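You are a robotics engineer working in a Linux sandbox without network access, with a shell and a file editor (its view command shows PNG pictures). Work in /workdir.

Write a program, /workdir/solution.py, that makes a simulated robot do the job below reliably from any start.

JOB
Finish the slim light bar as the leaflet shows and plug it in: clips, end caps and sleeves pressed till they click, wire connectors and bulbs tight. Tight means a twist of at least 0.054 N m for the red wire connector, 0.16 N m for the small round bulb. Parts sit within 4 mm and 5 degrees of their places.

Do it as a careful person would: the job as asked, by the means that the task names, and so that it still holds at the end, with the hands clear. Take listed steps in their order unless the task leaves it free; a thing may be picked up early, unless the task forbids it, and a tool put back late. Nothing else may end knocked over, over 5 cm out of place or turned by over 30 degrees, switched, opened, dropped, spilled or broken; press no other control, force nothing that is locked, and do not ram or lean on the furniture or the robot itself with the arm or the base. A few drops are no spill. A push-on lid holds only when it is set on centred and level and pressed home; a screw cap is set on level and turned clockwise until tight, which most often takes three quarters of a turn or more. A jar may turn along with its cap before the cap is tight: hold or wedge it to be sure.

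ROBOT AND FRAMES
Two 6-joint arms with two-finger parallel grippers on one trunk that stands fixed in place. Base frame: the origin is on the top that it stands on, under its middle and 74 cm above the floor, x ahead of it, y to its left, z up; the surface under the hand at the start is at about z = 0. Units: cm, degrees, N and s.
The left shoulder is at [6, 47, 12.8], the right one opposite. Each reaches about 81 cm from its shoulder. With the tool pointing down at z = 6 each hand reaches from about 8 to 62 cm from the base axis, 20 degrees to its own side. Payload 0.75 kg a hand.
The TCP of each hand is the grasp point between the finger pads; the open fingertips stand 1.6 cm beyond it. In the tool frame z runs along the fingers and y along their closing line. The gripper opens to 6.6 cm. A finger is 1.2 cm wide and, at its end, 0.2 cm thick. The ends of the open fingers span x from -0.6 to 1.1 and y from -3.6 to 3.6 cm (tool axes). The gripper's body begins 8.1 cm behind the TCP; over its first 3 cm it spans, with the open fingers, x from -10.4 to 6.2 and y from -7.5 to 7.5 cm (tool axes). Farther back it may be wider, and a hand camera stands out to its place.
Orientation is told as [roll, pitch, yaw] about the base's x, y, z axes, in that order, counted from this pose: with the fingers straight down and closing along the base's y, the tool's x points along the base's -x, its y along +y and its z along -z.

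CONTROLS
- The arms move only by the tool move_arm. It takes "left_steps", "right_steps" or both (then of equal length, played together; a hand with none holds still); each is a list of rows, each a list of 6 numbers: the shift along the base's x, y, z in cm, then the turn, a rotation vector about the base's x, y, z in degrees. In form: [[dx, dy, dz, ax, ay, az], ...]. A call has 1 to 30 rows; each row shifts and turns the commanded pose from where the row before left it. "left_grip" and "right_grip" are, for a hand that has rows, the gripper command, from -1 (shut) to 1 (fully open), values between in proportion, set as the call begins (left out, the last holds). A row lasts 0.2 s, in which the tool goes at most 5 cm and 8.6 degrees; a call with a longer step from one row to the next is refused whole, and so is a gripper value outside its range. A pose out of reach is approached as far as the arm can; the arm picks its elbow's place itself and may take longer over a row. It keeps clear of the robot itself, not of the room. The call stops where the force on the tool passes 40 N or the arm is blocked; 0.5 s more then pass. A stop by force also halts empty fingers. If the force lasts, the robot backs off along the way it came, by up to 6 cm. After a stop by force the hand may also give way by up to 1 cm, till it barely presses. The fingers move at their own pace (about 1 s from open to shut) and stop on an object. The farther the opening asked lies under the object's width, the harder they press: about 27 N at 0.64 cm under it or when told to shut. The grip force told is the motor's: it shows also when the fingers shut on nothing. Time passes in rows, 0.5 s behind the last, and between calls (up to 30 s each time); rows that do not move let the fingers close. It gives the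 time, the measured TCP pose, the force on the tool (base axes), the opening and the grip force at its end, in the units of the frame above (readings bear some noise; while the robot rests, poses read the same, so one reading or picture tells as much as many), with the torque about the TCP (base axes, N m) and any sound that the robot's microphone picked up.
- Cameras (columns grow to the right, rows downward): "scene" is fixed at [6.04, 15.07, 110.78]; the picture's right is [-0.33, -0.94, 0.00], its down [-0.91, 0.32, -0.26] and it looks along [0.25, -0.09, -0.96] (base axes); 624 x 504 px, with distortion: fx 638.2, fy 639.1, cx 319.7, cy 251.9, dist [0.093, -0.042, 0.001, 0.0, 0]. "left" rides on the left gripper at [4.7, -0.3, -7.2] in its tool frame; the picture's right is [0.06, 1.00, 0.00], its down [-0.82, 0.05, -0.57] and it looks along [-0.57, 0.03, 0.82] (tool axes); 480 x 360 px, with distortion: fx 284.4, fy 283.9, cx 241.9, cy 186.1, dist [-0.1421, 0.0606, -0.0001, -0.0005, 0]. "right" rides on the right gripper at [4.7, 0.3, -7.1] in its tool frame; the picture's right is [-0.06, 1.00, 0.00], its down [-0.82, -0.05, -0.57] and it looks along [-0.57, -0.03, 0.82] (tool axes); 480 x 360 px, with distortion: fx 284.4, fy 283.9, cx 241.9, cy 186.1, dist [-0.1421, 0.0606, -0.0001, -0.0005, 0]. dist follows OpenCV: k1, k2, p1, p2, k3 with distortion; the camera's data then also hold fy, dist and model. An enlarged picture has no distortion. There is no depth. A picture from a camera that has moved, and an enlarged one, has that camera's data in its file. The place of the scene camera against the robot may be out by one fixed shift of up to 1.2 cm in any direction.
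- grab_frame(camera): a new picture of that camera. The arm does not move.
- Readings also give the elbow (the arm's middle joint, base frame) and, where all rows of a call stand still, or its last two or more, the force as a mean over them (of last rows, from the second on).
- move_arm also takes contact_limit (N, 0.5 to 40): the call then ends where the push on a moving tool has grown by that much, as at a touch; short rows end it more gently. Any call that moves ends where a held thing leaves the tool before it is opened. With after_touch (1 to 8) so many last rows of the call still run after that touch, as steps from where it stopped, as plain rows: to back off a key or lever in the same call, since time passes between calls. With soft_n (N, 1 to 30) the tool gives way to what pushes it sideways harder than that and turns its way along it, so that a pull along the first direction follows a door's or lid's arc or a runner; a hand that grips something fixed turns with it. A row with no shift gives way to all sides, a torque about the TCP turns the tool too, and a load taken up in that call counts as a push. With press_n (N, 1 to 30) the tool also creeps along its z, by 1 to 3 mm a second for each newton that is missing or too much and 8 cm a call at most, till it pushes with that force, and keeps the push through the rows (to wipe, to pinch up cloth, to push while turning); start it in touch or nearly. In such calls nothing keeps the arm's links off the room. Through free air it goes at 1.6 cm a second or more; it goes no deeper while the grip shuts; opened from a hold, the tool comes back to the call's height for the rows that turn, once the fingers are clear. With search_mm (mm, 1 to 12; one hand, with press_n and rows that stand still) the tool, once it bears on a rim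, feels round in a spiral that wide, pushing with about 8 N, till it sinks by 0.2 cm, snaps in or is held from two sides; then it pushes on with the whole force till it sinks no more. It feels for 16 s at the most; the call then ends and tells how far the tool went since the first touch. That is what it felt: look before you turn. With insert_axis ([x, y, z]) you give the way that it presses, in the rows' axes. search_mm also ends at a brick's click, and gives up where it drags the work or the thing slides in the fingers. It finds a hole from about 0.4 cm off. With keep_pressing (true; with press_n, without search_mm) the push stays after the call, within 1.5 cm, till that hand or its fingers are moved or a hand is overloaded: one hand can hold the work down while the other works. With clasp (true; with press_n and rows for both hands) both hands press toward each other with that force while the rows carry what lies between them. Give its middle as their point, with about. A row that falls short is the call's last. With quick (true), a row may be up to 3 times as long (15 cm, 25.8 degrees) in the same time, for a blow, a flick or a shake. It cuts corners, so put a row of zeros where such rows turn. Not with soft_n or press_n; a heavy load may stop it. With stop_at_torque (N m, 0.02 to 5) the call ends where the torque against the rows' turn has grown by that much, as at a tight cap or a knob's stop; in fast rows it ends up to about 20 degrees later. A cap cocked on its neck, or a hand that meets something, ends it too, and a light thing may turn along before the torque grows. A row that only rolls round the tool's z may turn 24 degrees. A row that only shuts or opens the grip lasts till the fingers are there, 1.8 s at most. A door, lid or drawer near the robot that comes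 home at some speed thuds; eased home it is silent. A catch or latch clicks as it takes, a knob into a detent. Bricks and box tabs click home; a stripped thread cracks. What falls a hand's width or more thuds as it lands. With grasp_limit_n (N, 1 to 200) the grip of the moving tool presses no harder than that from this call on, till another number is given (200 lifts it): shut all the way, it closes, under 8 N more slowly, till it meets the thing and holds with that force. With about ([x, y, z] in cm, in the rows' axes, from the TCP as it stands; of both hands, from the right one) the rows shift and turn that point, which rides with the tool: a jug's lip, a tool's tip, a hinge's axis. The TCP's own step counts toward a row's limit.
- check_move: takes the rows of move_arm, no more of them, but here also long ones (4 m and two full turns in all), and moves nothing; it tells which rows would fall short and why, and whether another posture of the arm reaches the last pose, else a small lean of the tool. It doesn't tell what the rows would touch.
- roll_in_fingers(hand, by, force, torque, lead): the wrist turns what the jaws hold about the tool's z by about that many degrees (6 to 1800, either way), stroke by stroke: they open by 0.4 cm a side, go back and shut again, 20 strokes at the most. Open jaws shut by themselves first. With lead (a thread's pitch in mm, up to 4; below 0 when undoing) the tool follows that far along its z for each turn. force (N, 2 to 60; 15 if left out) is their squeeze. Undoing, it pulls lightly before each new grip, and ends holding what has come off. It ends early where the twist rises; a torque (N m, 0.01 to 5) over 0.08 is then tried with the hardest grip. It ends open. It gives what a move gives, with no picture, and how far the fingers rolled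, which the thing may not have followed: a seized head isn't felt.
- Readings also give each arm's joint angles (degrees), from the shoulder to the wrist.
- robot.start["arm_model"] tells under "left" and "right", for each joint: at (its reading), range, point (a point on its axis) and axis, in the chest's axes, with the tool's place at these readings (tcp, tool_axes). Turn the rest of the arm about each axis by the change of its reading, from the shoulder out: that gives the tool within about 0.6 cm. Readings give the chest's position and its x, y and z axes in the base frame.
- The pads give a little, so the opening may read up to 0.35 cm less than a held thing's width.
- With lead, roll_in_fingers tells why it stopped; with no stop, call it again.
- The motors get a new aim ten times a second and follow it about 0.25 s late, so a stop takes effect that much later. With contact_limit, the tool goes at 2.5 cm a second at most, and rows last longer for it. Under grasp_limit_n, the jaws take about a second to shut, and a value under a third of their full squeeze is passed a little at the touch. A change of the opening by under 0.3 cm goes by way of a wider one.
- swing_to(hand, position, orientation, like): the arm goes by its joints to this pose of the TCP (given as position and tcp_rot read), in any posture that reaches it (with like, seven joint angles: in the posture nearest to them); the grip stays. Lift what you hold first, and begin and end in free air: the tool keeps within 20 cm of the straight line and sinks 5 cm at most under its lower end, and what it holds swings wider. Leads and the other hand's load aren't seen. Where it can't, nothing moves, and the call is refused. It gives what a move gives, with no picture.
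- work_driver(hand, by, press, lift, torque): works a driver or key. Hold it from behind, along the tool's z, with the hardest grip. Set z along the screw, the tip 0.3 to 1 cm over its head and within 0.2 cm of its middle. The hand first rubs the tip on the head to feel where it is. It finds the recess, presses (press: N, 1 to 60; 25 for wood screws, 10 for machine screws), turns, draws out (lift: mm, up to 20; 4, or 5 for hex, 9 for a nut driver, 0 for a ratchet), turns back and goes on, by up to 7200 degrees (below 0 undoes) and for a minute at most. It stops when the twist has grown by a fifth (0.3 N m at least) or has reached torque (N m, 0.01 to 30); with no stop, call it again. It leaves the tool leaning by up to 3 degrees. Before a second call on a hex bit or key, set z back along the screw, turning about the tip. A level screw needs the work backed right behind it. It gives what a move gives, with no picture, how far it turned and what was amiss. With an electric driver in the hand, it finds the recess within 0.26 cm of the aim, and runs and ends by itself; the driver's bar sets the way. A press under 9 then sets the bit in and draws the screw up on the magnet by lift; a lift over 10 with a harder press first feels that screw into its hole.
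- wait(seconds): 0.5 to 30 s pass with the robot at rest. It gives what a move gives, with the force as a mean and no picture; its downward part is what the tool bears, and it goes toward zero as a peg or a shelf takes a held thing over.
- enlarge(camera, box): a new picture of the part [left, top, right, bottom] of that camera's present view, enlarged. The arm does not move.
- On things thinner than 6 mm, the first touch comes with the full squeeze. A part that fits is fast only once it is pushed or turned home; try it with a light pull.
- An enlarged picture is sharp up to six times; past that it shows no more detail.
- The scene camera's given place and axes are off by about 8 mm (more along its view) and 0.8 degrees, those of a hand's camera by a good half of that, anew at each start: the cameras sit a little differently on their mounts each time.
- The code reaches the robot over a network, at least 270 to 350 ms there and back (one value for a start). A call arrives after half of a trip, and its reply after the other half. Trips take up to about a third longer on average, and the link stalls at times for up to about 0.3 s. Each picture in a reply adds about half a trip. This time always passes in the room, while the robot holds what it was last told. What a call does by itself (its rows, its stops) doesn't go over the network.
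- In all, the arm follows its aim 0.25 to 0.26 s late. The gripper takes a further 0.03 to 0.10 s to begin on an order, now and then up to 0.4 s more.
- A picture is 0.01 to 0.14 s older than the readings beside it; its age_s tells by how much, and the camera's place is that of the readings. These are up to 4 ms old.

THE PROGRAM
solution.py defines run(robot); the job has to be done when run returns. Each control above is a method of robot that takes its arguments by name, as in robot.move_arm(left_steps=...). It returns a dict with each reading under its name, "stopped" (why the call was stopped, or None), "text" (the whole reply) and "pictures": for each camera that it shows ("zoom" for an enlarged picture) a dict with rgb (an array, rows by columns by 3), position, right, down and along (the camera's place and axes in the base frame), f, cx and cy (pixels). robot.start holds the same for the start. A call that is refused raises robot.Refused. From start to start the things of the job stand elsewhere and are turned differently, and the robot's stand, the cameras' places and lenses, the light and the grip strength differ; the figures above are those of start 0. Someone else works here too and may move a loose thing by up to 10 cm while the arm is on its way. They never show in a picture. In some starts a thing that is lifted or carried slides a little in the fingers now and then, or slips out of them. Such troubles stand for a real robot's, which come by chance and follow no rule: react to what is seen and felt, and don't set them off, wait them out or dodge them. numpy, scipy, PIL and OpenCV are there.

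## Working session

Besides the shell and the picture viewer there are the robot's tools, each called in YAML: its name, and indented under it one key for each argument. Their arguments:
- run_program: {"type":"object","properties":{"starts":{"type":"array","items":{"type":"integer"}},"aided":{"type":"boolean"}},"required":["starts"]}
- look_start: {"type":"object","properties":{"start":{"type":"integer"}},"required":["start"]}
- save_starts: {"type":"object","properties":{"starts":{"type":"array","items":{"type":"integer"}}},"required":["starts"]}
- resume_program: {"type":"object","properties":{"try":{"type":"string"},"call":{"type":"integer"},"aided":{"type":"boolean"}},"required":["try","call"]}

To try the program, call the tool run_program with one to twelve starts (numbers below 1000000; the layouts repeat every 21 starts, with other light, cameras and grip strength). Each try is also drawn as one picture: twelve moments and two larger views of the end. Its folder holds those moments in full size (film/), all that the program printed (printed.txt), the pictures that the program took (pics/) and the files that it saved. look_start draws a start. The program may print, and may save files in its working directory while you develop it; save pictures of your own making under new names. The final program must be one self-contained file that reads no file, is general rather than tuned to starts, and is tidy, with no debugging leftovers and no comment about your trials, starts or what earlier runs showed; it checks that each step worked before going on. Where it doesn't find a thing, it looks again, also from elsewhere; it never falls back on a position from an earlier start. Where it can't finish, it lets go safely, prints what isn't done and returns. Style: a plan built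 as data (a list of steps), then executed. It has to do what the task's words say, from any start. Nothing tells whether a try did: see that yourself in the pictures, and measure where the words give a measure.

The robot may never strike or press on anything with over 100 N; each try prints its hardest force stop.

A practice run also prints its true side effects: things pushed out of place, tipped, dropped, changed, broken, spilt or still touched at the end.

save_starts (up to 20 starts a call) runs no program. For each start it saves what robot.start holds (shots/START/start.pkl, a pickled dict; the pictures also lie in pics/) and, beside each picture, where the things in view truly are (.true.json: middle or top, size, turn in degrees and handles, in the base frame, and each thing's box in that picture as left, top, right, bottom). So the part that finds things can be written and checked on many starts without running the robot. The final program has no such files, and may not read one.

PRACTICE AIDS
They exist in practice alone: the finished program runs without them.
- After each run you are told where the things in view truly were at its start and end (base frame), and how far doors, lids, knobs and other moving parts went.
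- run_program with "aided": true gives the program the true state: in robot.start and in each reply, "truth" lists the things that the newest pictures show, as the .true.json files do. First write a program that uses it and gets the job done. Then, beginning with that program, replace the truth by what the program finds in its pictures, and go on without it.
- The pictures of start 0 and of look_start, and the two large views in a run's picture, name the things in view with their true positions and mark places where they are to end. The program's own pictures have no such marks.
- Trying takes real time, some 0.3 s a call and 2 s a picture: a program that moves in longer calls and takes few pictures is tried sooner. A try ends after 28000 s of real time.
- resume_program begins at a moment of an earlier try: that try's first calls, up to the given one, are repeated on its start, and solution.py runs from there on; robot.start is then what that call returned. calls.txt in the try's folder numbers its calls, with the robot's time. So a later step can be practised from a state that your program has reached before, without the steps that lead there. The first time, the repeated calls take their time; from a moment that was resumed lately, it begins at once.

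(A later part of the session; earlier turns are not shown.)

```bash
cd /workdir/dev; python3 -c "
import pickle,numpy as np
np.set_printoptions(precision=2,suppress=True,linewidth=200,floatmode='fixed',sign=' ')
D=pickle.load(open('../runs/007_start0/servo.pkl','rb'))
for d in D[:44]: print('want',(d['qg']-d['q0'])[:5],'got',(d['q']-d['q0'])[:5],'lag',(d['qc']-d['q'])[:5],'err',d['err'])
"
```

```text
want [ 0.22  1.17 -3.57 -0.10  1.94] got [ 0.37  0.90 -2.82 -0.36  1.55] lag [ 0.27  1.66 -2.76 -0.19  1.34] err [-0.00  0.10 -0.13]
want [ 0.20 -0.29  0.55  0.22 -0.65] got [ 0.33  0.29 -0.24  0.34 -0.26] lag [ 0.19 -0.69 -0.84  0.01  0.44] err [ 0.19  0.01 -0.14]
want [-0.34 -1.19  2.18 -0.11 -1.24] got [-0.50 -0.01  1.73 -0.14 -1.39] lag [-0.02 -1.30 -1.18 -0.32  0.70] err [-0.04 -0.24 -0.90]
want [ 0.18 -1.26  0.60  0.10  0.10] got [ 0.29 -0.20  0.64  0.19  0.03] lag [ 0.22 -1.17 -1.36 -0.02  1.13] err [ 0.12  0.07 -1.04]
want [ 0.33 -1.08  0.72 -0.15 -1.18] got [ 0.39 -0.35  0.29 -0.41 -0.75] lag [ 0.20 -1.58 -0.92 -0.14  0.22] err [-0.04 -0.00 -0.48]
want [-0.26 -0.87  0.76  0.28 -0.50] got [-0.31 -0.98  1.03  0.35 -0.99] lag [-0.13 -1.26 -1.31  0.12  0.84] err [ 0.03 -0.09 -0.03]
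want [-0.08  0.11 -0.43  0.13  0.71] got [-0.07 -0.06 -0.28  0.03  0.56] lag [-0.16  0.58 -2.28  0.23  1.24] err [-0.02 -0.02  0.09]
want [ 0.10  0.23 -0.28  0.02  0.24] got [ 0.15  0.05 -0.43  0.08  0.33] lag [ 0.20  0.59 -2.08  0.08  1.11] err [ 0.07  0.03  0.25]
want [ 1.23 -0.59  1.24 -0.41 -0.91] got [ 1.31 -0.69  1.45 -0.59 -1.10] lag [ 0.13 -1.19 -1.44 -0.11  0.93] err [ 0.02  0.01 -0.02]
want [-0.36 -0.67  1.02  0.46 -0.30] got [-0.47 -0.61  0.87  0.48 -0.45] lag [-0.14 -1.28 -1.22  0.22  1.02] err [-0.03 -0.14  0.03]
want [ 0.02  0.23 -0.69 -0.07  0.70] got [ 0.06 -0.11 -0.94 -0.08  1.10] lag [ 0.19  0.77 -1.92 -0.16  0.98] err [-0.01  0.08  0.44]
want [ 0.09  0.19  0.44 -0.05 -0.55] got [ 0.13  0.06  1.18 -0.09 -1.18] lag [ 0.16  0.57 -1.83 -0.13  1.33] err [ 0.02  0.02 -0.26]
want [ 0.24  1.62 -5.21 -0.06  2.89] got [ 0.19  0.67 -5.19 -0.07  3.14] lag [ 0.23  1.48 -2.53 -0.13  1.29] err [-0.11  0.07  0.91]
want [ 0.30 -0.53  2.64 -0.01 -1.57] got [ 0.31  0.27  1.72  0.02 -1.04] lag [ 0.21 -1.30 -0.70 -0.08  0.44] err [ 0.07 -0.07 -0.29]
want [-0.00 -0.90  1.59 -0.03 -1.10] got [ 0.04 -0.06  1.37 -0.01 -0.95] lag [-0.08 -1.34 -0.76 -0.15  0.45] err [ 0.06  0.01 -0.70]
want [-0.05 -0.93  0.87 -0.02 -0.70] got [-0.03 -0.16  0.31 -0.05 -0.24] lag [-0.20 -1.86 -0.27 -0.09  0.02] err [ 0.01 -0.01 -0.46]
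want [-0.01 -0.86  1.19  0.04 -1.02] got [-0.05 -0.67  1.14 -0.03 -1.05] lag [-0.06 -1.82 -0.38  0.33  0.20] err [-0.03 -0.06 -0.16]
want [ 0.04 -0.27  0.67  0.06 -0.50] got [ 0.03 -0.44  0.99  0.48 -0.74] lag [ 0.23 -1.59 -0.71 -0.15  0.43] err [ 0.10  0.09  0.00]
want [ 0.02  0.11  0.28 -0.42 -0.30] got [ 0.11 -0.23  1.12 -0.79 -0.98] lag [ 0.09  0.40 -1.47 -0.05  1.04] err [-0.05 -0.00 -0.12]
want [-0.09  0.29 -0.27  0.38  0.16] got [-0.11  0.17 -0.46  0.57  0.40] lag [-0.17  0.18 -1.92  0.04  0.99] err [ 0.03  0.05  0.21]
want [ 0.02  0.07  0.75 -0.20 -0.76] got [ 0.00  0.01  0.47 -0.14 -0.51] lag [ 0.24  0.20 -0.80 -0.35  0.42] err [ 0.01 -0.00  0.20]
want [ 0.02  0.02  0.83 -0.06 -0.75] got [-0.01 -0.04  0.86  0.00 -0.82] lag [ 0.21  0.20 -0.91 -0.39  0.56] err [ 0.01 -0.01  0.04]
want [ 0.91  1.10  1.35  0.50 -0.26] got [ 0.95  0.32  1.17  0.51 -0.10] lag [ 0.03  1.69  0.21  0.46 -0.40] err [ 0.04 -0.00  0.53]
want [-0.28 -0.13  1.08 -0.00 -0.05] got [-0.31 -0.24  1.11 -0.03  0.05] lag [-0.32 -0.13  0.12  0.28 -0.45] err [-0.06  0.01  0.05]
want [-0.00  0.28  0.16  0.07 -0.53] got [-0.00  0.18  0.12 -0.00 -0.30] lag [-0.18  1.64  0.18  0.54 -0.58] err [-0.06  0.02  0.08]
want [-0.00  0.09  0.14  0.06 -0.33] got [ 0.04  0.25 -0.04  0.01 -0.07] lag [-0.18  1.46  0.34  0.51 -0.77] err [ 0.01  0.00  0.00]
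want [ 0.73  0.14  1.05 -1.09 -2.02] got [ 0.81  0.11  0.90 -1.10 -1.93] lag [-0.02  1.54  0.32  0.08 -0.79] err [ 0.07 -0.00  0.09]
want [-0.26 -0.29 -0.21  0.00  0.61] got [-0.15 -0.11 -0.20 -0.13  0.47] lag [-0.50 -0.35 -0.64  0.45 -0.22] err [ 0.04 -0.01 -0.11]
want [ 0.24 -0.09 -0.33  0.08  0.45] got [ 0.12 -0.15 -0.35  0.37  0.39] lag [ 0.05 -0.25 -0.63  0.18 -0.20] err [ 0.04  0.00  0.03]
want [ 0.08  0.13  0.08 -0.18 -0.12] got [ 0.28 -0.01  0.33 -0.53 -0.34] lag [-0.18  1.58  0.02  0.22 -0.40] err [-0.04  0.03 -0.04]
want [-1.06  0.27 -1.02  0.42  0.62] got [-1.07  0.03 -0.73  0.29  0.52] lag [-0.51  1.68 -1.10  0.64  0.04] err [-0.12  0.04 -0.01]
want [ 0.15 -0.49  0.39  0.32 -0.20] got [-0.01 -0.45 -0.02  0.65  0.09] lag [ 0.06 -0.30  0.30  0.28 -0.69] err [ 0.09 -0.07  0.18]
want [ 0.16  0.14  0.27 -0.11 -0.31] got [ 0.06 -0.02  0.13 -0.38 -0.16] lag [-0.01  1.57  0.03  0.25 -0.55] err [-0.08 -0.12  0.16]
want [ 0.09  0.07  0.31  0.30 -0.32] got [ 0.11 -0.03  0.17  0.60 -0.18] lag [-0.05  1.51  0.13  0.27 -0.64] err [ 0.09  0.06  0.12]
want [ 0.35  0.49 -0.46 -0.65 -0.53] got [ 0.21  0.13 -0.21 -0.74 -0.79] lag [ 0.09  1.77 -1.07  0.05 -0.34] err [-0.10 -0.05  0.08]
want [ 0.72 -0.02  0.49  0.20 -0.06] got [ 0.75 -0.01  0.08  0.22 -0.02] lag [ 0.02  0.15  0.32  0.40 -0.46] err [ 0.17 -0.11  0.20]
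want [-0.03  0.16  0.73 -0.02 -0.53] got [-0.16  0.27  0.71 -0.03 -0.34] lag [-0.24  1.56  0.22  0.01 -0.60] err [-0.09 -0.02 -0.05]
want [ 0.13  0.06  0.34  0.00 -0.67] got [ 0.22  0.25  0.14  0.00 -0.24] lag [ 0.03  1.40  0.41  0.20 -0.97] err [-0.00  0.07 -0.01]
want [-0.09 -0.02  0.51 -0.00 -0.92] got [-0.03 -0.03  0.84 -0.19 -1.22] lag [-0.40 -0.03  0.02  0.36 -0.54] err [-0.07  0.03 -0.15]
want [-0.06  0.20 -0.02  0.18 -0.18] got [-0.11  0.24 -0.19  0.28 -0.35] lag [-0.29  1.41 -0.61  0.30 -0.46] err [ 0.12 -0.09  0.06]
want [ 0.05  0.14  0.48 -0.11 -0.32] got [ 0.26 -0.01  0.50 -0.44 -0.19] lag [-0.12  1.57  0.21  0.26 -0.64] err [-0.03  0.05  0.07]
want [-0.22  0.33  0.27  0.33 -0.61] got [-0.40  0.08  0.27  0.51 -0.59] lag [-0.27  1.67  0.22  0.38 -0.62] err [-0.03 -0.03  0.14]
want [ 0.19  0.44  0.30 -0.19 -0.51] got [ 0.36  0.36  0.39 -0.44 -0.45] lag [-0.10  1.67  0.13  0.29 -0.67] err [-0.04  0.06 -0.00]
want [-0.17  0.27  0.20  0.25 -0.55] got [-0.33  0.08  0.40  0.45 -0.65] lag [-0.29  1.84 -0.04  0.41 -0.55] err [-0.07  0.03  0.01]
```

```bash
cd /workdir/dev; ls -la; cat mk.sh; cat 00_head.py 10_geom.py 20_solids.py
```

```text
total 712
drwxr-xr-x 2 agent agent   4096 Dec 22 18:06 .
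drwxr-xr-x 8 agent agent   4096 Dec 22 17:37 ..
-rw-r--r-- 1 agent agent    581 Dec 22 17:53 00_head.py
-rw-r--r-- 1 agent agent   2172 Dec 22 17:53 10_geom.py
-rw-r--r-- 1 agent agent   5728 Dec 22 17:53 20_solids.py
-rw-r--r-- 1 agent agent  10730 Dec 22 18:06 30_fit.py
-rw-r--r-- 1 agent agent   2556 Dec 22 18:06 40_models.py
-rw-r--r-- 1 agent agent   8915 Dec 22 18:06 50_arm.py
-rw-r--r-- 1 agent agent   3199 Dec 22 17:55 ba.py
-rw-r--r-- 1 agent agent   2360 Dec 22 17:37 base0.py
-rw-r--r-- 1 agent agent 150617 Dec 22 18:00 cal0.pkl
-rw-r--r-- 1 agent agent 150617 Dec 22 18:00 cal17.pkl
-rw-r--r-- 1 agent agent 150617 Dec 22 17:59 cal3.pkl
-rw-r--r-- 1 agent agent 150617 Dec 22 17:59 cal4.pkl
-rw-r--r-- 1 agent agent    618 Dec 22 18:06 devrun.py
-rw-r--r-- 1 agent agent   1242 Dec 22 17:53 dv.py
-rw-r--r-- 1 agent agent    867 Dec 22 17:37 e1.py
-rw-r--r-- 1 agent agent    905 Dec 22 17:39 e2.py
-rw-r--r-- 1 agent agent   1336 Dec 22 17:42 e3.py
-rw-r--r-- 1 agent agent    953 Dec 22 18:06 e4.py
-rw-r--r-- 1 agent agent   1231 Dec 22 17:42 kin0.py
-rwxr-xr-x 1 agent agent    101 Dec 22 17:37 mk.sh
-rw-r--r-- 1 agent agent   1883 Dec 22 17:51 t.py
-rw-r--r-- 1 agent agent   1481 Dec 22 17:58 t1.py
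-rw-r--r-- 1 agent agent   2592 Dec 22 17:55 t2.py
-rw-r--r-- 1 agent agent   1983 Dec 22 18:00 t3.py
-rw-r--r-- 1 agent agent   2572 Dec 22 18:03 t4.py
-rw-r--r-- 1 agent agent   1020 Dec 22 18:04 t5.py
-rw-r--r-- 1 agent agent   3275 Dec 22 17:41 tri.py
#!/bin/bash
cd /workdir/dev; cat "$@" > ../solution.py; python3 -m py_compile ../solution.py && date
"""Assembles the slim light bar as its leaflet shows, and plugs it in.

Units are cm, degrees and N. Poses are 4 x 4 matrices. The hands' readings are a few degrees off, so
every fine move is measured in the hand's own camera: solid models of the bar, the fingers and the
parts are fitted to the edges in the picture.
"""
import math
from dataclasses import dataclass, field
from itertools import product

import cv2
import numpy as np
from scipy.optimize import least_squares
from scipy.spatial import ConvexHull
from scipy.spatial.transform import Rotation

cv2.setNumThreads(1)


# ---------------------------------------------------------------- poses

X, Y, Z = np.eye(3)
DOWN = np.diag([-1.0, 1.0, -1.0])  # the tool's axes with the fingers down, closing along y


def turn(vector):
    return cv2.Rodrigues(np.radians(np.asarray(vector, float)))[0]


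def turn_of(rotation):
    return Rotation.from_matrix(rotation[:3, :3]).as_rotvec(degrees=True)


def pose(place=(0, 0, 0), rotation=None):
    result = np.eye(4)
    result[:3, 3] = place
    if rotation is not None:
        result[:3, :3] = rotation
    return result


def inverse(frame):
    return pose(-frame[:3, :3].T @ frame[:3, 3], frame[:3, :3].T)


def carry(frame, points):
    return np.asarray(points, float) @ frame[:3, :3].T + frame[:3, 3]


def motion(six):
    """The pose of a shift and a rotation vector."""
    return pose(six[:3], turn(six[3:]))


def six_of(frame):
    return np.r_[frame[:3, 3], turn_of(frame)]


def shifted(frame, by):
    return pose(by) @ frame


def turned(frame, vector, about=None):
    """The frame turned about base axes through a point, by default its own origin."""
    about = frame[:3, 3] if about is None else np.asarray(about, float)
    return pose(about) @ pose(rotation=turn(vector)) @ pose(-about) @ frame


def adjoint(frame):
    """Maps a small motion told in the frame's own axes to the same motion told outside it."""
    rotation, place = frame[:3, :3], frame[:3, 3]
    lever = np.cross(place, rotation.T).T * math.pi / 180
    return np.block([[rotation, lever], [np.zeros((3, 3)), rotation]])


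def length(vector):
    return float(np.linalg.norm(vector))


def unit(vectors):
    vectors = np.asarray(vectors, float)
    return vectors / np.maximum(np.linalg.norm(vectors, axis=-1, keepdims=True), 1e-9)


def angle_between(a, b):
    return math.degrees(math.acos(np.clip(unit(a) @ unit(b), -1, 1)))


def aligning(a, b):
    """The smallest rotation vector that takes direction a to direction b."""
    return unit(np.cross(a, b)) * angle_between(a, b)


def heading(vector):
    return math.degrees(math.atan2(vector[1], vector[0]))


def wrapped(angle, period=360):
    return (angle + period / 2) % period - period / 2


# ---------------------------------------------------------------- solid models

def line_points(a, b, step):
    count = int(np.clip(length(b - a) / step, 2, 400))
    share = (np.arange(count)[:, None] + 0.5) / count
    return a + share * (b - a), np.tile(unit(b - a), (count, 1))


def circle_points(centre, u, v, radius, step):
    count = int(np.clip(2 * math.pi * radius / step, 8, 300))
    angle = np.arange(count)[:, None] * 2 * math.pi / count
    return centre + radius * (np.cos(angle) * u + np.sin(angle) * v), np.cos(angle) * v - np.sin(angle) * u


class Solid:
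    """A convex body. It hides what lies behind it and shows edges, each with the weight given."""

    def __init__(self, corners, weight=1.0):
        self.corners = np.asarray(corners, float)
        self.weight = weight
        self.hull = ConvexHull(self.corners)
        self.planes = np.unique(self.hull.equations.round(6), axis=0)
        self.centre = self.corners.mean(0)
        self.radius = np.linalg.norm(self.corners - self.centre, axis=1).max()

    def hides(self, points, eye, margin=-0.015):
        rays = eye - points
        near = np.linalg.norm(np.cross(self.centre - points, unit(rays)), axis=1) < self.radius + max(margin, 0)
        depth = points[near] @ self.planes[:, :3].T + self.planes[:, 3] - margin
        rate = rays[near] @ self.planes[:, :3].T
        share = -depth / np.where(np.abs(rate) < 1e-9, 1e-9, rate)
        enter = np.where(rate < 0, share, 0).max(1, initial=0)
        leave = np.where(rate >= 0, share, 1).min(1, initial=1)
        near[near] = enter < leave
        return near

    def edges(self, eye, step):
        """Yields points, tangents and whether they lie on the body's outline as seen from the eye."""
        faces = self.hull.equations
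        front = faces[:, :3] @ eye + faces[:, 3] > 0
        for i, neighbours in enumerate(self.hull.neighbors):
            for k, j in enumerate(neighbours):
                if j > i and (front[i] or front[j]) and faces[i, :3] @ faces[j, :3] < 0.95:
                    a, b = self.corners[np.delete(self.hull.simplices[i], k)]
                    yield *line_points(a, b, step), front[i] != front[j]


def box(x, y, z, weight=1.0):
    return Solid(list(product(x, y, z)), weight)


class Round(Solid):
    """A cylinder or cone that stands along z."""

    def __init__(self, x, y, z, radius, top_radius=None, weight=1.0, rims=(True, True)):
        self.ends = np.array([[x, y, z[0]], [x, y, z[1]]], float)
        self.radii = (radius, top_radius or radius)
        self.rims = rims
        ring = np.array([turn(Z * a)[:, 0] for a in range(0, 360, 15)])
        super().__init__(np.vstack([e + r * ring for e, r in zip(self.ends, self.radii)]), weight)

    def edges(self, eye, step):
        height = self.ends[1, 2] - self.ends[0, 2]
        slope = (self.radii[0] - self.radii[1]) / height
        offset = eye - self.ends[0]
        limit = self.radii[0] - slope * offset[2]
        for end, radius, shown, side in zip(self.ends, self.radii, self.rims, (-1, 1)):
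            if shown:
                points, tangents = circle_points(end, X, Y, radius, step)
                wall = unit(points - end) @ offset > limit
                face = side * (eye - end)[2] > 0
                yield points[wall != face], tangents[wall != face], True
                yield points[wall & face], tangents[wall & face], False
        if abs(limit) < length(offset[:2]):
            spread = math.degrees(math.acos(limit / length(offset[:2])))
            for side in (-spread, spread):
                out = turn(Z * (heading(offset) + side))[:, 0]
                yield *line_points(self.ends[0] + self.radii[0] * out, self.ends[1] + self.radii[1] * out, step), True


class Ball(Solid):
    def __init__(self, centre, radius, weight=1.0):
        grid = [turn(Z * a) @ turn(Y * b)[:, 2] for a in range(0, 360, 30) for b in range(0, 181, 30)]
        super().__init__(np.asarray(centre) + radius * np.array(grid), weight)
        self.centre, self.radius = np.asarray(centre, float), radius

    def edges(self, eye, step):
        way = unit(eye - self.centre)
        sine = self.radius / length(eye - self.centre)
        u = unit(np.cross(way, (0.3, 0.8, 0.1)))
        yield *circle_points(self.centre + way * self.radius * sine, u, np.cross(way, u),
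                             self.radius * math.sqrt(1 - sine ** 2), step), True


class Mark:
    """A line on a surface, such as the rim of a hole: a level circle, or a chain of corners."""

    def __init__(self, corners, radius=None, weight=1.0):
        self.corners, self.radius, self.weight = np.array(corners, float), radius, weight
        self.centre = self.corners.mean(0)

    def hides(self, points, eye, margin=0):
        return np.zeros(len(points), bool)

    def edges(self, eye, step):
        if self.radius:
            yield *circle_points(self.centre, X, Y, self.radius, step), False
        for a, b in zip(self.corners, self.corners[1:]):
            yield *line_points(a, b, step), False


def rectangle(x, y, z, weight=1.0):
    return Mark([(x[i], y[j], z) for i, j in ((0, 0), (0, 1), (1, 1), (1, 0), (0, 0))], weight=weight)


def placed(solids, frame=None):
    """A model: a list of solids, each with the pose of the frame that it is told in."""
    return [(solid, np.eye(4) if frame is None else frame) for solid in solids]


def moved(model, frame):
    return [(solid, frame @ own) for solid, own in model]


def hidden(model, points, eye, margin=-0.015):
    result = np.zeros(len(points), bool)
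    for solid, frame in model:
        back = inverse(frame)
        result |= solid.hides(carry(back, points), carry(back, eye), margin)
    return result
```

```bash
cd /workdir/dev; cat 30_fit.py 40_models.py
```

```text
# ---------------------------------------------------------------- pictures and edge fitting

class Picture:
    """A camera picture. Points are told in the camera's axes: right, down, along."""

    def __init__(self, data):
        self.rgb = np.asarray(data["rgb"], np.float32)
        self.size = np.array(self.rgb.shape[1::-1])
        self.focus = np.array([data["f"], data.get("fy", data["f"])])
        self.centre = np.array([data["cx"], data["cy"]]) - 0.5
        self.dist = np.array(data.get("dist", np.zeros(5)), float)
        axes = np.column_stack([data["right"], data["down"], data["along"]])
        self.told = pose(data["position"], Rotation.from_matrix(axes).as_matrix())
        self.smooth = cv2.GaussianBlur(self.rgb, (0, 0), 0.7)
        self.screens = []  # a model of what stands before this camera: fingers, a held part
        self.fields = {}

    def project(self, points):
        x, y = np.moveaxis(points[..., :2] / np.maximum(points[..., 2:], 0.5), -1, 0)
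        k1, k2, p1, p2, k3 = self.dist
        r2 = np.minimum(x * x + y * y, 2.0)
        gain = 1 + r2 * (k1 + r2 * (k2 + r2 * k3))
        bent = np.stack([x * gain + 2 * p1 * x * y + p2 * (r2 + 2 * x * x),
                         y * gain + 2 * p2 * x * y + p1 * (r2 + 2 * y * y)], -1)
        return bent * self.focus + self.centre

    def rays(self, pixels):
        flat = (np.asarray(pixels, float).reshape(-1, 1, 2) - self.centre) / self.focus
        flat = cv2.undistortPoints(flat, np.eye(3), self.dist).reshape(-1, 2)
        return np.c_[flat, np.ones(len(flat))]

    def shows(self, points, border=3):
        pixels = self.project(points)
        return (points[..., 2] > 1) & np.all((pixels > border) & (pixels < self.size - 1 - border), -1)

    def directions(self, blur):
        """Edge directions as doubled angles, so that texture cancels out when they are blurred."""
        if 0 not in self.fields:
            gx, gy = (cv2.Sobel(self.smooth, cv2.CV_32F, *d) / 8 for d in ((1, 0), (0, 1)))
            level = cv2.GaussianBlur(self.rgb.mean(2), (0, 0), 2) + 25
            power = (gx * gx + gy * gy).sum(2) + (0.045 * level) ** 2
            self.fields[0] = np.dstack([(gx * gx - gy * gy).sum(2), 2 * (gx * gy).sum(2)]) / power[..., None]
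        if blur not in self.fields:
            self.fields[blur] = cv2.GaussianBlur(self.fields[0], (0, 0), blur) * math.hypot(1, blur / 1.5)
        return self.fields[blur]


def sampled(image, pixels):
    return cv2.remap(image, pixels.astype(np.float32), None, cv2.INTER_LINEAR, borderMode=cv2.BORDER_REPLICATE)


class Outline:
    """The edges of a model that one picture shows, as points with tangents in the model's frame."""

    def __init__(self, picture, model, in_camera, others=(), spacing=4, border=3):
        self.picture = picture
        eye = inverse(in_camera)[:3, 3]
        rows = [np.zeros((0, 12))]
        for solid, frame in model:
            if solid.weight > 0:
                own_eye = carry(inverse(frame), eye)
                reach = np.clip(length(own_eye - solid.centre), 4, abs(own_eye[2]) + 10)
                for points, tangents, outer in solid.edges(own_eye, spacing * reach / picture.focus[0]):
                    points = carry(frame, points)
                    rows.append(np.c_[points, tangents @ frame[:3, :3].T, points - carry(frame, solid.centre),
                                      np.tile([outer, solid.weight, len(rows)], (len(points), 1))])
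        rows = np.vstack(rows)
        rows = rows[picture.shows(carry(in_camera, rows[:, :3]), border)]
        rows = rows[~hidden(picture.screens, carry(in_camera, rows[:, :3]), np.zeros(3), 0.05)]
        rows = rows[~hidden(model, rows[:, :3], eye)]
        rows = rows[~hidden(others, rows[:, :3], eye)]
        self.points, self.tangents, self.outward = rows[:, :3], rows[:, 3:6], rows[:, 6:9]
        self.outer = rows[:, 9] > 0
        self.edge = rows[:, 11].astype(int)
        self.weights = rows[:, 10] / np.sqrt(1 + np.bincount(self.edge)[self.edge] / 25)

    def linearised(self, in_camera, basis):
        """Pixels, outward edge normals, and how the pixels move with each column of the basis."""
        def at(points):
            return self.picture.project(carry(in_camera, points))
        pixels = at(self.points)
        normals = unit(at(self.points + 0.01 * self.tangents) - pixels) @ np.array([[0, 1], [-1, 0]])
        normals *= np.where(((at(self.points + 0.01 * unit(self.outward)) - pixels) * normals).sum(1) < 0, -1, 1)[:, None]
        rates = [(at(self.points + 1e-3 * (b[:3] + np.cross(np.radians(b[3:]), self.points))) - pixels) * 1e3
                 for b in basis.T]
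        return pixels, normals, np.stack(rates, -1)

    def nearest_edges(self, pixels, normals, reach, colour=None):
        """For each point, the distance along its normal to the likeliest edge, and that edge's strength."""
        steps = np.arange(-2.5 * reach - 2, 2.5 * reach + 2.1, 0.5)
        line = pixels[:, None] + steps[None, :, None] * normals[:, None]
        side = normals[:, None, ::-1] * (1.2, -1.2)
        profile = sum(sampled(self.picture.smooth, line + k * side) for k in (-1, 0, 1)) / 3
        slope = np.linalg.norm(profile[:, 2:] - profile[:, :-2], axis=2)
        before, here, after = slope[:, :-2], slope[:, 1:-1], slope[:, 2:]
        place = steps[2:-2] + 0.25 * (after - before) / np.maximum(2 * here - before - after, 1e-3)
        strength = here ** 2 / (here ** 2 + (0.045 * (profile[:, 2:-2].mean(2) + 25)) ** 2)
        strength *= (here >= before) & (here > after)
        if colour is not None:
            mask = colour(self.picture)
            inside, outside = (sampled(mask, line[:, 2:-2] + k * normals[:, None]) for k in (-2.5, 2.5))
            strength *= np.where(self.outer[:, None], 0.15 + 0.85 * inside * (1 - 0.7 * outside), 0.3 + 0.7 * inside)
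        best = (strength * np.exp(-0.5 * np.minimum(np.abs(place / reach), 9) ** 2)).argmax(1)
        rows = np.arange(len(pixels))
        return np.clip(place[rows, best], steps[0], steps[-1]), strength[rows, best]


@dataclass
class Fit:
    frame: np.ndarray  # the model's pose
    quality: float  # the share of its edges that were found
    support: float  # the same as a weighted count
    information: np.ndarray  # what the edges tell of a small motion in the model's frame
    strain: float = 0.0  # how far it lies from the guess, in standard deviations


def refine(sights, model, guess, basis, start, reaches, others=(), colour=None):
    """Pulls the model onto the nearest edges. The pose is guess @ motion(basis @ x), x about 1 in size."""
    x = np.array(start, float)
    for index, reach in enumerate(reaches):
        frame = guess @ motion(basis @ x)
        if index % 3 == 0:
            around = moved(others, inverse(frame))
            outlines = [Outline(picture, model, inverse(camera) @ frame, around) for picture, camera in sights]
        parts = []
        for outline, (_, camera) in zip(outlines, sights):
            if len(outline.points):
                pixels, normals, rates = outline.linearised(inverse(camera) @ frame, np.eye(6))
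                offsets, strengths = outline.nearest_edges(pixels, normals, reach, colour)
                parts.append(np.c_[np.einsum("ni,nik->nk", normals, rates), offsets, strengths, outline.weights])
        if not parts:
            return Fit(guess, 0, 0, np.zeros((6, 6)))
        parts = np.vstack(parts)
        slopes, offsets, strengths, weights = parts[:, :6], parts[:, 6], parts[:, 7], parts[:, 8]
        rates, step = slopes @ basis, np.zeros(len(x))
        for _ in range(4):
            trust = 0.5 * weights * strengths / (1 + ((offsets - rates @ step) / (0.8 * reach)) ** 2) ** 2
            normal = rates.T @ (rates * trust[:, None]) + np.eye(len(x))
            step = np.linalg.solve(normal, rates.T @ (trust * offsets) - x)
        x += step
    support = float(weights @ (strengths * np.exp(-0.5 * (offsets - rates @ step) ** 2)))
    return Fit(guess @ motion(basis @ x), support / weights.sum(), support, slopes.T @ (slopes * trust[:, None]),
               length(x))


def search(sights, model, guess, basis, others=(), count=3):
    """Tries many poses against blurred edges, ever finer, and gives the best few that differ."""
    random = np.random.default_rng(0)
    views = []
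    for picture, camera in sights:
        outline = Outline(picture, model, inverse(camera) @ guess, moved(others, inverse(guess)), border=-10)
        if len(outline.points):
            pick = random.choice(len(outline.points), 250, p=outline.weights / outline.weights.sum())
            pixels, normals, rates = (a[pick] for a in outline.linearised(inverse(camera) @ guess, basis))
            doubled = np.c_[normals[:, 0] ** 2 - normals[:, 1] ** 2, 2 * normals.prod(1)]
            views.append((picture, pixels, rates, doubled))
    if not views:
        return []
    rates = np.vstack([view[2].reshape(-1, basis.shape[1]) for view in views])
    power, axes = np.linalg.eigh(rates.T @ rates / len(rates))
    spread = np.sqrt(np.maximum(power, 1e-9))  # pixels for each unit of x, along these axes
    xs = random.normal(size=(4000, len(power))) * 1.2
    blur = float(np.clip(round(spread.max() / 4), 2, 6))
    while True:
        score = -0.002 * (xs ** 2).sum(1)
        for picture, pixels, rates, doubled in views:
            spots = pixels + (xs @ rates.reshape(-1, len(power)).T).reshape(len(xs), -1, 2)
            score += np.einsum("hnk,nk->h", sampled(picture.directions(blur), spots), doubled) / len(pixels)
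        best = []
        for x in xs[np.argsort(-score)[:300]]:
            if len(best) < 25 and all(length((x - b) @ axes * spread) > 0.7 * blur for b in best):
                best.append(x)
        if blur < 1.5:
            return best[:count]
        noise = random.normal(size=(len(best), 1500 // len(best), len(power))) * np.minimum(0.6 * blur / spread, 0.6)
        noise[:, 0] = 0
        xs = (np.array(best)[:, None] + noise @ axes.T).reshape(-1, len(power))
        blur = round(blur * 0.7, 1)


def fit_model(sights, model, guess, basis, others=(), colour=None, count=3):
    """Finds the model near the guess. Each sight is a picture with its camera's pose."""
    starts = [np.zeros(basis.shape[1])] + (search(sights, model, guess, basis, others, count) if count else [])
    fits = [refine(sights, model, guess, basis, x, (3, 2.5, 2, 1.5, 1.2, 1), others, colour) for x in starts]
    best = max(fits, key=lambda fit: fit.quality - 0.002 * fit.strain ** 2)
    x = np.linalg.lstsq(basis, six_of(inverse(guess) @ best.frame), rcond=None)[0]
    return refine(sights, model, guess, basis, x, (1.5, 1, 1), others, colour)


# ---------------------------------------------------------------- the kit and the fingers

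# The bar's frame lies on the table under the channel's middle; y runs along it, away from the outlet.
BOARD_TOP, PLINTH_TOP, PLATE_TOP, SEAT_TOP, SOCKET_TOP, OUTLET_TOP = 0.92, 2.09, 2.33, 2.77, 7.9, 6.24
SOCKETS = (17.25, 5.75, -5.75, -17.25)
SEATS = (0.0, -21.21)
WIRES = (11.5, -11.5)
ENDS = (24.15, -24.15)
OUTLET = -31.46
RINGS = (2.2, 10.5, 18.8, 27.1)


def span(middle, half):
    return middle - half, middle + half


BOARD = [box((-14.49, 15.4), (-39.88, 35.9), (0, BOARD_TOP)),
         *(Round(9.99, y, (BOARD_TOP, 2.29), 1.89) for y in RINGS),
         *(Mark([(9.99, y, 2.29)], 1.36) for y in RINGS)]
FRAME = [box(span(0, 3.38), (-34.9, 26.18), (BOARD_TOP, PLINTH_TOP)),
         box(span(0, 2.64), span(OUTLET, 2.64), (PLINTH_TOP, 6.16)),
         rectangle(span(0, 1.785), span(OUTLET, 1.785), OUTLET_TOP, 2),
         Mark([(-1.01, OUTLET, OUTLET_TOP)], 0.24, 2),
         *(rectangle(span(0, 0.36), span(OUTLET + y, 0.11), OUTLET_TOP, 2) for y in (-0.63, 0.63)),
         *(Round(0, y, (PLATE_TOP, SOCKET_TOP), 1.685, weight=2) for y in SOCKETS),
         *(Mark([(0, y, SOCKET_TOP)], 1.48, 2) for y in SOCKETS)]
CHANNEL = [rectangle(span(0, 2.53), span(0, 24.98), PLATE_TOP, 0.5),
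           *(box(span(x, 0.05), span(0, 23.05), (PLATE_TOP, 3.05), 0) for x in (-2.53, 2.53)),
           *(Round(x, y, (PLATE_TOP, 3.32), 0.295) for x in (-1.7, 1.7) for y in ENDS),
           *(box(span(x, 0.125), span(y, 1.03), (PLATE_TOP, SEAT_TOP)) for x in (-1.362, 1.362) for y in SEATS),
           *(box(span(x, 0.36), span(y + d, 0.133), (PLATE_TOP, SEAT_TOP))
             for x in (-0.875, 0.875) for y in SEATS for d in (-0.896, 0.896))]

# A finger in the tool's frame, with the gripper shut.
FINGER = np.array([(0.84, 0, 1.55), (0.84, 0.15, 1.55), (-0.15, 0, 1.55), (-0.15, 0.15, 1.55),
                   (1.95, 0.56, -4.1), (1.95, 2.71, -4.1), (-2.2, 0.56, -4.1), (-2.2, 2.71, -4.1)])
FINGERS = {side: Solid(FINGER * (1, side, 1)) for side in (-1, 1)}
KNUCKLES = {side: box((-3, 2.75), (0.56 * side, 3.6 * side), (-6.5, -4.1), 0) for side in (-1, 1)}


def fingers(gap):
    return [(part[side], pose((0, side * gap / 2, 0))) for side in (-1, 1) for part in (FINGERS, KNUCKLES)]


def finger_outline(gap):
    """The fingers' edges that stand against the background in the hand's camera."""
    lines = [FINGER[[1, 5]], FINGER[[0, 2, 6]]]
    return placed([Mark((line + (0, gap / 2, 0)) * (1, side, 1)) for line in lines for side in (-1, 1)])
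```

```bash
cd /workdir/dev; cat 50_arm.py dv.py devrun.py e4.py
```

```text
# ---------------------------------------------------------------- an arm: kinematics, calibration, moves

class Trouble(Exception):
    """A step did not go as planned."""


def turn_y(angle):
    c, s = math.cos(math.radians(angle)), math.sin(math.radians(angle))
    return np.array([[c, 0, s], [0, 1, 0], [-s, 0, c]])


def turn_z(angle):
    c, s = math.cos(math.radians(angle)), math.sin(math.radians(angle))
    return np.array([[c, -s, 0], [s, c, 0], [0, 0, 1]])


class Linkage:
    """Joints: swivel, shoulder, elbow, forearm roll, wrist pitch, wrist roll."""
    LOWER = np.array([-170, -95, 17, -165, 8, -168])
    UPPER = np.array([170, 67, 170, 165, 123, 168])
    CRANK = 11.31  # the upper arm's line leads the shoulder's angle by this much

    def __init__(self, model, chest):
        points = np.array(model["point"], float) + chest
        self.shoulder = points[1]
        self.upper, self.fore = length(points[3] - points[1]), length(points[5] - points[3])
        self.hand = length(np.add(model["tcp"], chest) - points[5])

    def chain(self, q):
        """Elbow, wrist and the tool's pose."""
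        swivel = turn_z(q[0])
        elbow = self.shoulder + swivel @ turn_y(q[1] + self.CRANK)[:, 2] * self.upper
        forearm = swivel @ turn_y(q[1] + q[2])
        wrist = elbow + forearm[:, 2] * self.fore
        axes = forearm @ turn_z(q[3]) @ turn_y(q[4]) @ turn_z(q[5])
        return elbow, wrist, pose(wrist + axes[:, 2] * self.hand, axes)

    def tool(self, q):
        return self.chain(q)[2]

    def joints(self, tool):
        """The elbow-up posture; a pose out of reach gives the straight arm."""
        way = tool[:3, 3] - self.hand * tool[:3, 2] - self.shoulder
        cosine = (way @ way - self.upper ** 2 - self.fore ** 2) / (2 * self.upper * self.fore)
        bend = math.acos(np.clip(cosine, -1, 1))
        lean = math.atan2(length(way[:2]), way[2]) - math.atan2(self.fore * math.sin(bend),
                                                                 self.upper + self.fore * math.cos(bend))
        m = (turn_z(heading(way)) @ turn_y(math.degrees(lean + bend))).T @ tool[:3, :3]
        return np.array([heading(way), math.degrees(lean) - self.CRANK, math.degrees(bend) + self.CRANK,
                         heading(m[:, 2]), angle_between(m[:, 2], Z), heading((-m[2, 0], m[2, 1]))])

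    def allows(self, q, spare=0):
        return bool(np.all(q > self.LOWER + spare) and np.all(q < self.UPPER - spare))


def read_pose(reply, side):
    axes = Rotation.from_euler("xyz", reply[side + "_tcp_rot"], degrees=True).as_matrix() @ DOWN
    return pose(reply[side + "_position"], axes)


class Calibration:
    """Where the hand truly is in the bar's frame, learnt from pictures of the bar and the fingers.

    The unknowns are the joints' offsets, the camera's mount, the base's pose and the sag of two joints.
    """
    SPREAD = np.r_[0.6, 0.6, 0.7, 2, 2, 2, 0.45, 0.45, 0.45, 0.4, 0.4, 0.4, 2, 2, 0.2, 0.25, 0.25, 1, 0.3, 0.3]

    def __init__(self, linkage, mount, base):
        self.linkage, self.told_mount, self.rough_base = linkage, mount, base
        self.x = np.zeros(len(self.SPREAD))
        self.covariance = np.diag(self.SPREAD ** 2)
        self.records = []

    def offsets(self, q, x):
        sag = np.sin(np.radians([q[1] + q[2], q[1] + q[2] + q[4]]))
        return x[:6] + (0, 0, x[18] * sag[0], 0, x[19] * sag[1], 0)

    def base(self, x=None):
        return self.rough_base @ motion((self.x if x is None else x)[12:18])

    def mount(self, x=None):
        return self.told_mount @ motion((self.x if x is None else x)[6:12])

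    def tool(self, q, x=None):
        x = self.x if x is None else x
        return self.base(x) @ self.linkage.tool(q + self.offsets(q, x))

    def camera(self, q, x=None):
        """The camera's pose at these joint readings; with none, its pose in the tool's frame."""
        return self.mount(x) if q is None else self.tool(q, x) @ self.mount(x)

    def joints(self, tool):
        q = self.linkage.joints(inverse(self.base()) @ tool)
        return q - self.offsets(q - self.x[:6], self.x)

    def slopes(self, q):
        back = inverse(self.camera(q))
        return np.column_stack([six_of(back @ self.camera(q, self.x + step)) * 1e3
                                for step in np.eye(len(self.x)) * 1e-3])

    def doubt(self, q, floor=(0.05, 0.15)):
        """A basis for what the camera's pose may be off by, as a motion of the bar's frame."""
        slopes = self.slopes(q)
        spread = slopes @ self.covariance @ slopes.T + np.diag(np.repeat(floor, 3) ** 2)
        return adjoint(self.camera(q)) @ np.linalg.cholesky(spread)

    def learn(self, q, fit):
        """Takes in a fit that was made from the camera pose which this calibration gave."""
        camera = inverse(fit.frame) @ self.camera(q)
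        information = adjoint(camera).T @ fit.information @ adjoint(camera)
        floor = np.diag(np.repeat((0.015, 0.05), 3) ** 2)
        spread = 2 * np.linalg.inv(information + 1e-4 * np.eye(6)) + floor
        self.records.append([q, camera, np.linalg.inv(np.linalg.cholesky(spread)), None])
        for _ in range(3):
            normal, pull = np.diag(self.SPREAD ** -2.0), -self.x / self.SPREAD ** 2
            for record in self.records:
                q, camera, scale, slopes = record
                if slopes is None or len(self.records) < 8:
                    slopes = record[3] = scale @ self.slopes(q)
                miss = scale @ six_of(inverse(self.camera(q)) @ camera)
                trust = 1 / (1 + miss @ miss / 20)
                normal, pull = normal + trust * slopes.T @ slopes, pull + trust * slopes.T @ miss
            self.covariance = np.linalg.inv(normal)
            self.x = self.x + self.covariance @ pull


class Arm:
    """Moves one arm by its joints. Friction makes each joint trail its command; that play is fed forward."""
    PLAY = np.array([0.2, 0.85, 0.45, 0.2, 0.2, 0.2])
    OPEN = 6.6

    def __init__(self, robot, side):
        self.robot, self.side = robot, side
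        self.sign = 1 if side == "left" else -1
        self.linkage = Linkage(robot.start["arm_model"][side], np.array(robot.start["chest position"]))
        self.calibration = None
        self.q = np.zeros(6)
        self.take(robot.start)
        self.told_mount = inverse(read_pose(robot.start, side)) @ Picture(robot.start["pictures"][side]).told
        self.aim = self.linkage.tool(self.q)  # the commanded pose, as far as it is known
        self.play, self.bias = self.PLAY.copy(), np.zeros(6)
        self.held = []  # a model of what the fingers hold, in the tool's frame

    def take(self, reply):
        q = self.linkage.joints(read_pose(reply, self.side))
        self.q = q
        self.gap = reply[self.side + "_finger_gap"]
        self.force = np.array(reply.get(self.side + "_mean force", reply[self.side + "_force"]))
        self.reply = reply

    @property
    def tool(self):
        return self.calibration.tool(self.q)

    @property
    def camera(self):
        return self.calibration.camera(self.q)

    def joints(self, tool):
        return self.calibration.joints(tool)

    def reaches(self, tool, spare=0):
        return self.linkage.allows(self.joints(tool), spare)

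    def send(self, rows, gap=None, **options):
        if gap is not None:
            options[self.side + "_grip"] = float(np.clip(2 * gap / self.OPEN - 1, -1, 1))
        reply = self.robot.move_arm(**{self.side + "_steps": [[float(v) for v in row] for row in rows]}, **options)
        self.take(reply)
        return reply

    def lose_aim(self):
        """After a stop or a press the command lies near where the hand has got to."""
        self.aim, self.bias = self.linkage.tool(self.q), np.zeros(6)

    def follow(self, path, rest=0, **options):
        """Goes through these joint readings, one to a row."""
        before, rows, way, run = self.q, [], np.zeros(6), np.zeros(6)
        for q in path:
            step = q - before
            run = np.where(step * run > 0, run + step, np.where(np.abs(step) > 1e-3, step, run))
            way = np.clip(run / 0.02, -1, 1)
            aim = self.linkage.tool(q + self.bias + way * self.play)
            row = np.r_[aim[:3, 3] - self.aim[:3, 3], turn_of(aim[:3, :3] @ self.aim[:3, :3].T)]
            count = math.ceil(max(length(row[:3]) / 4.9, length(row[3:]) / 8.5, 1))
            rows += [row / count] * count
            before, self.aim = q, aim
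        rows += [np.zeros(6)] * rest
        start = self.q
        for first in range(0, len(rows), 30):
            reply = self.send(rows[first:first + 30], **options)
            if reply["stopped"]:
                self.lose_aim()
                return reply
        went = (np.abs(way) == 1) & ((self.q - (before - run)) * way > 0.05)
        self.bias += np.where(went, 0.7 * (before - self.q), 0)
        return reply
import os,glob,pickle,time,json,sys
os.environ['OMP_NUM_THREADS']='1';os.environ['OPENBLAS_NUM_THREADS']='1'
for _f in sorted(glob.glob('/workdir/dev/[0-9][0-9]_*.py')): exec(compile(open(_f).read(),_f,'exec'))
from PIL import Image
np.set_printoptions(precision=2, suppress=True, linewidth=200)
def rpy(a): return Rotation.from_euler('xyz',a,degrees=True).as_matrix()@DOWN
def overlay(pic,items,scale=2,gamma=0.8):
    im=(255*(pic.rgb/255)**gamma).astype(np.uint8); im=cv2.resize(im,None,fx=scale,fy=scale,interpolation=cv2.INTER_CUBIC)
    for model,T,col in items:
        o=Outline(pic,model,T,spacing=3)
        for u,v in pic.project(carry(T,o.points)): cv2.circle(im,(int(((u+.5)*scale-.5)*16),int(((v+.5)*scale-.5)*16)),14,col,-1,cv2.LINE_AA,4)
    return im
def sheet(ims,cols,out='/workdir/pics/a.png',labels=None):
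    h=max(i.shape[0] for i in ims);w=max(i.shape[1] for i in ims); rows=(len(ims)+cols-1)//cols
    W=np.zeros((h*rows,w*cols,3),np.uint8)
    for k,i in enumerate(ims):
        i=np.ascontiguousarray(i.astype(np.uint8))
        if labels: cv2.putText(i,str(labels[k]),(4,16),0,0.5,(255,255,0),1,cv2.LINE_AA)
        W[k//cols*h:k//cols*h+i.shape[0],k%cols*w:k%cols*w+i.shape[1]]=i
    Image.fromarray(W).save(out)


# ---- development harness
import pickle, time, os, copy
np.set_printoptions(precision=2, suppress=True, linewidth=200)
class Logged:
    def __init__(s, robot):
        s._r=robot; s.start=robot.start; s.Refused=robot.Refused; s.log=[dict(name='start',kw={},r=robot.start)]; s.n=0; s.truth=robot.start.get('truth')
    def __getattr__(s, name):
        f=getattr(s._r,name)
        def call(**kw):
            r=f(**kw); s.n+=1
            if 'truth' in r: s.truth=r['truth']
            s.log.append(dict(name=name,kw=kw,r=r)); return r
        return call
    def save(s): pickle.dump(s.log,open('log.pkl','wb'))
def run(robot):
    robot=Logged(robot); rng=np.random.default_rng(0); out=[]
    for side in('left','right'):
        a=Arm(robot,side); sg=a.sign
        def line(T,n): q1=a.linkage.joints(T); return [a.q+(q1-a.q)*(k+1)/n for k in range(n)]
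        for P in ([36,sg*0.5,13],[30,sg*25,13]):
            T=pose(P,DOWN); a.follow(line(T,8),rest=1)
            for i in range(22):
                d=np.r_[rng.normal(0,1,3)*[.5,.2,.1,.05][i%4],rng.normal(0,1,3)*[.5,.2,.1,.05][i%4]]
                if i>=14: d=np.r_[0,0,-0.25,0,0,0]
                T=pose(T[:3,3]+d[:3],turn(d[3:])@T[:3,:3]); q0=a.q.copy(); b0=a.bias.copy(); qg=a.linkage.joints(T)
                a.follow([qg],rest=i%2)
                qc=a.linkage.joints(a.aim); out.append(dict(side=side,P=P,q0=q0,qg=qg,qc=qc,q=a.q.copy(),t=a.reply['t'],err=a.linkage.tool(a.q)[:3,3]-T[:3,3],F=a.force))
        a.follow(line(pose([20,sg*45,24],DOWN),10))
    pickle.dump(out,open('servo.pkl','wb'))
```

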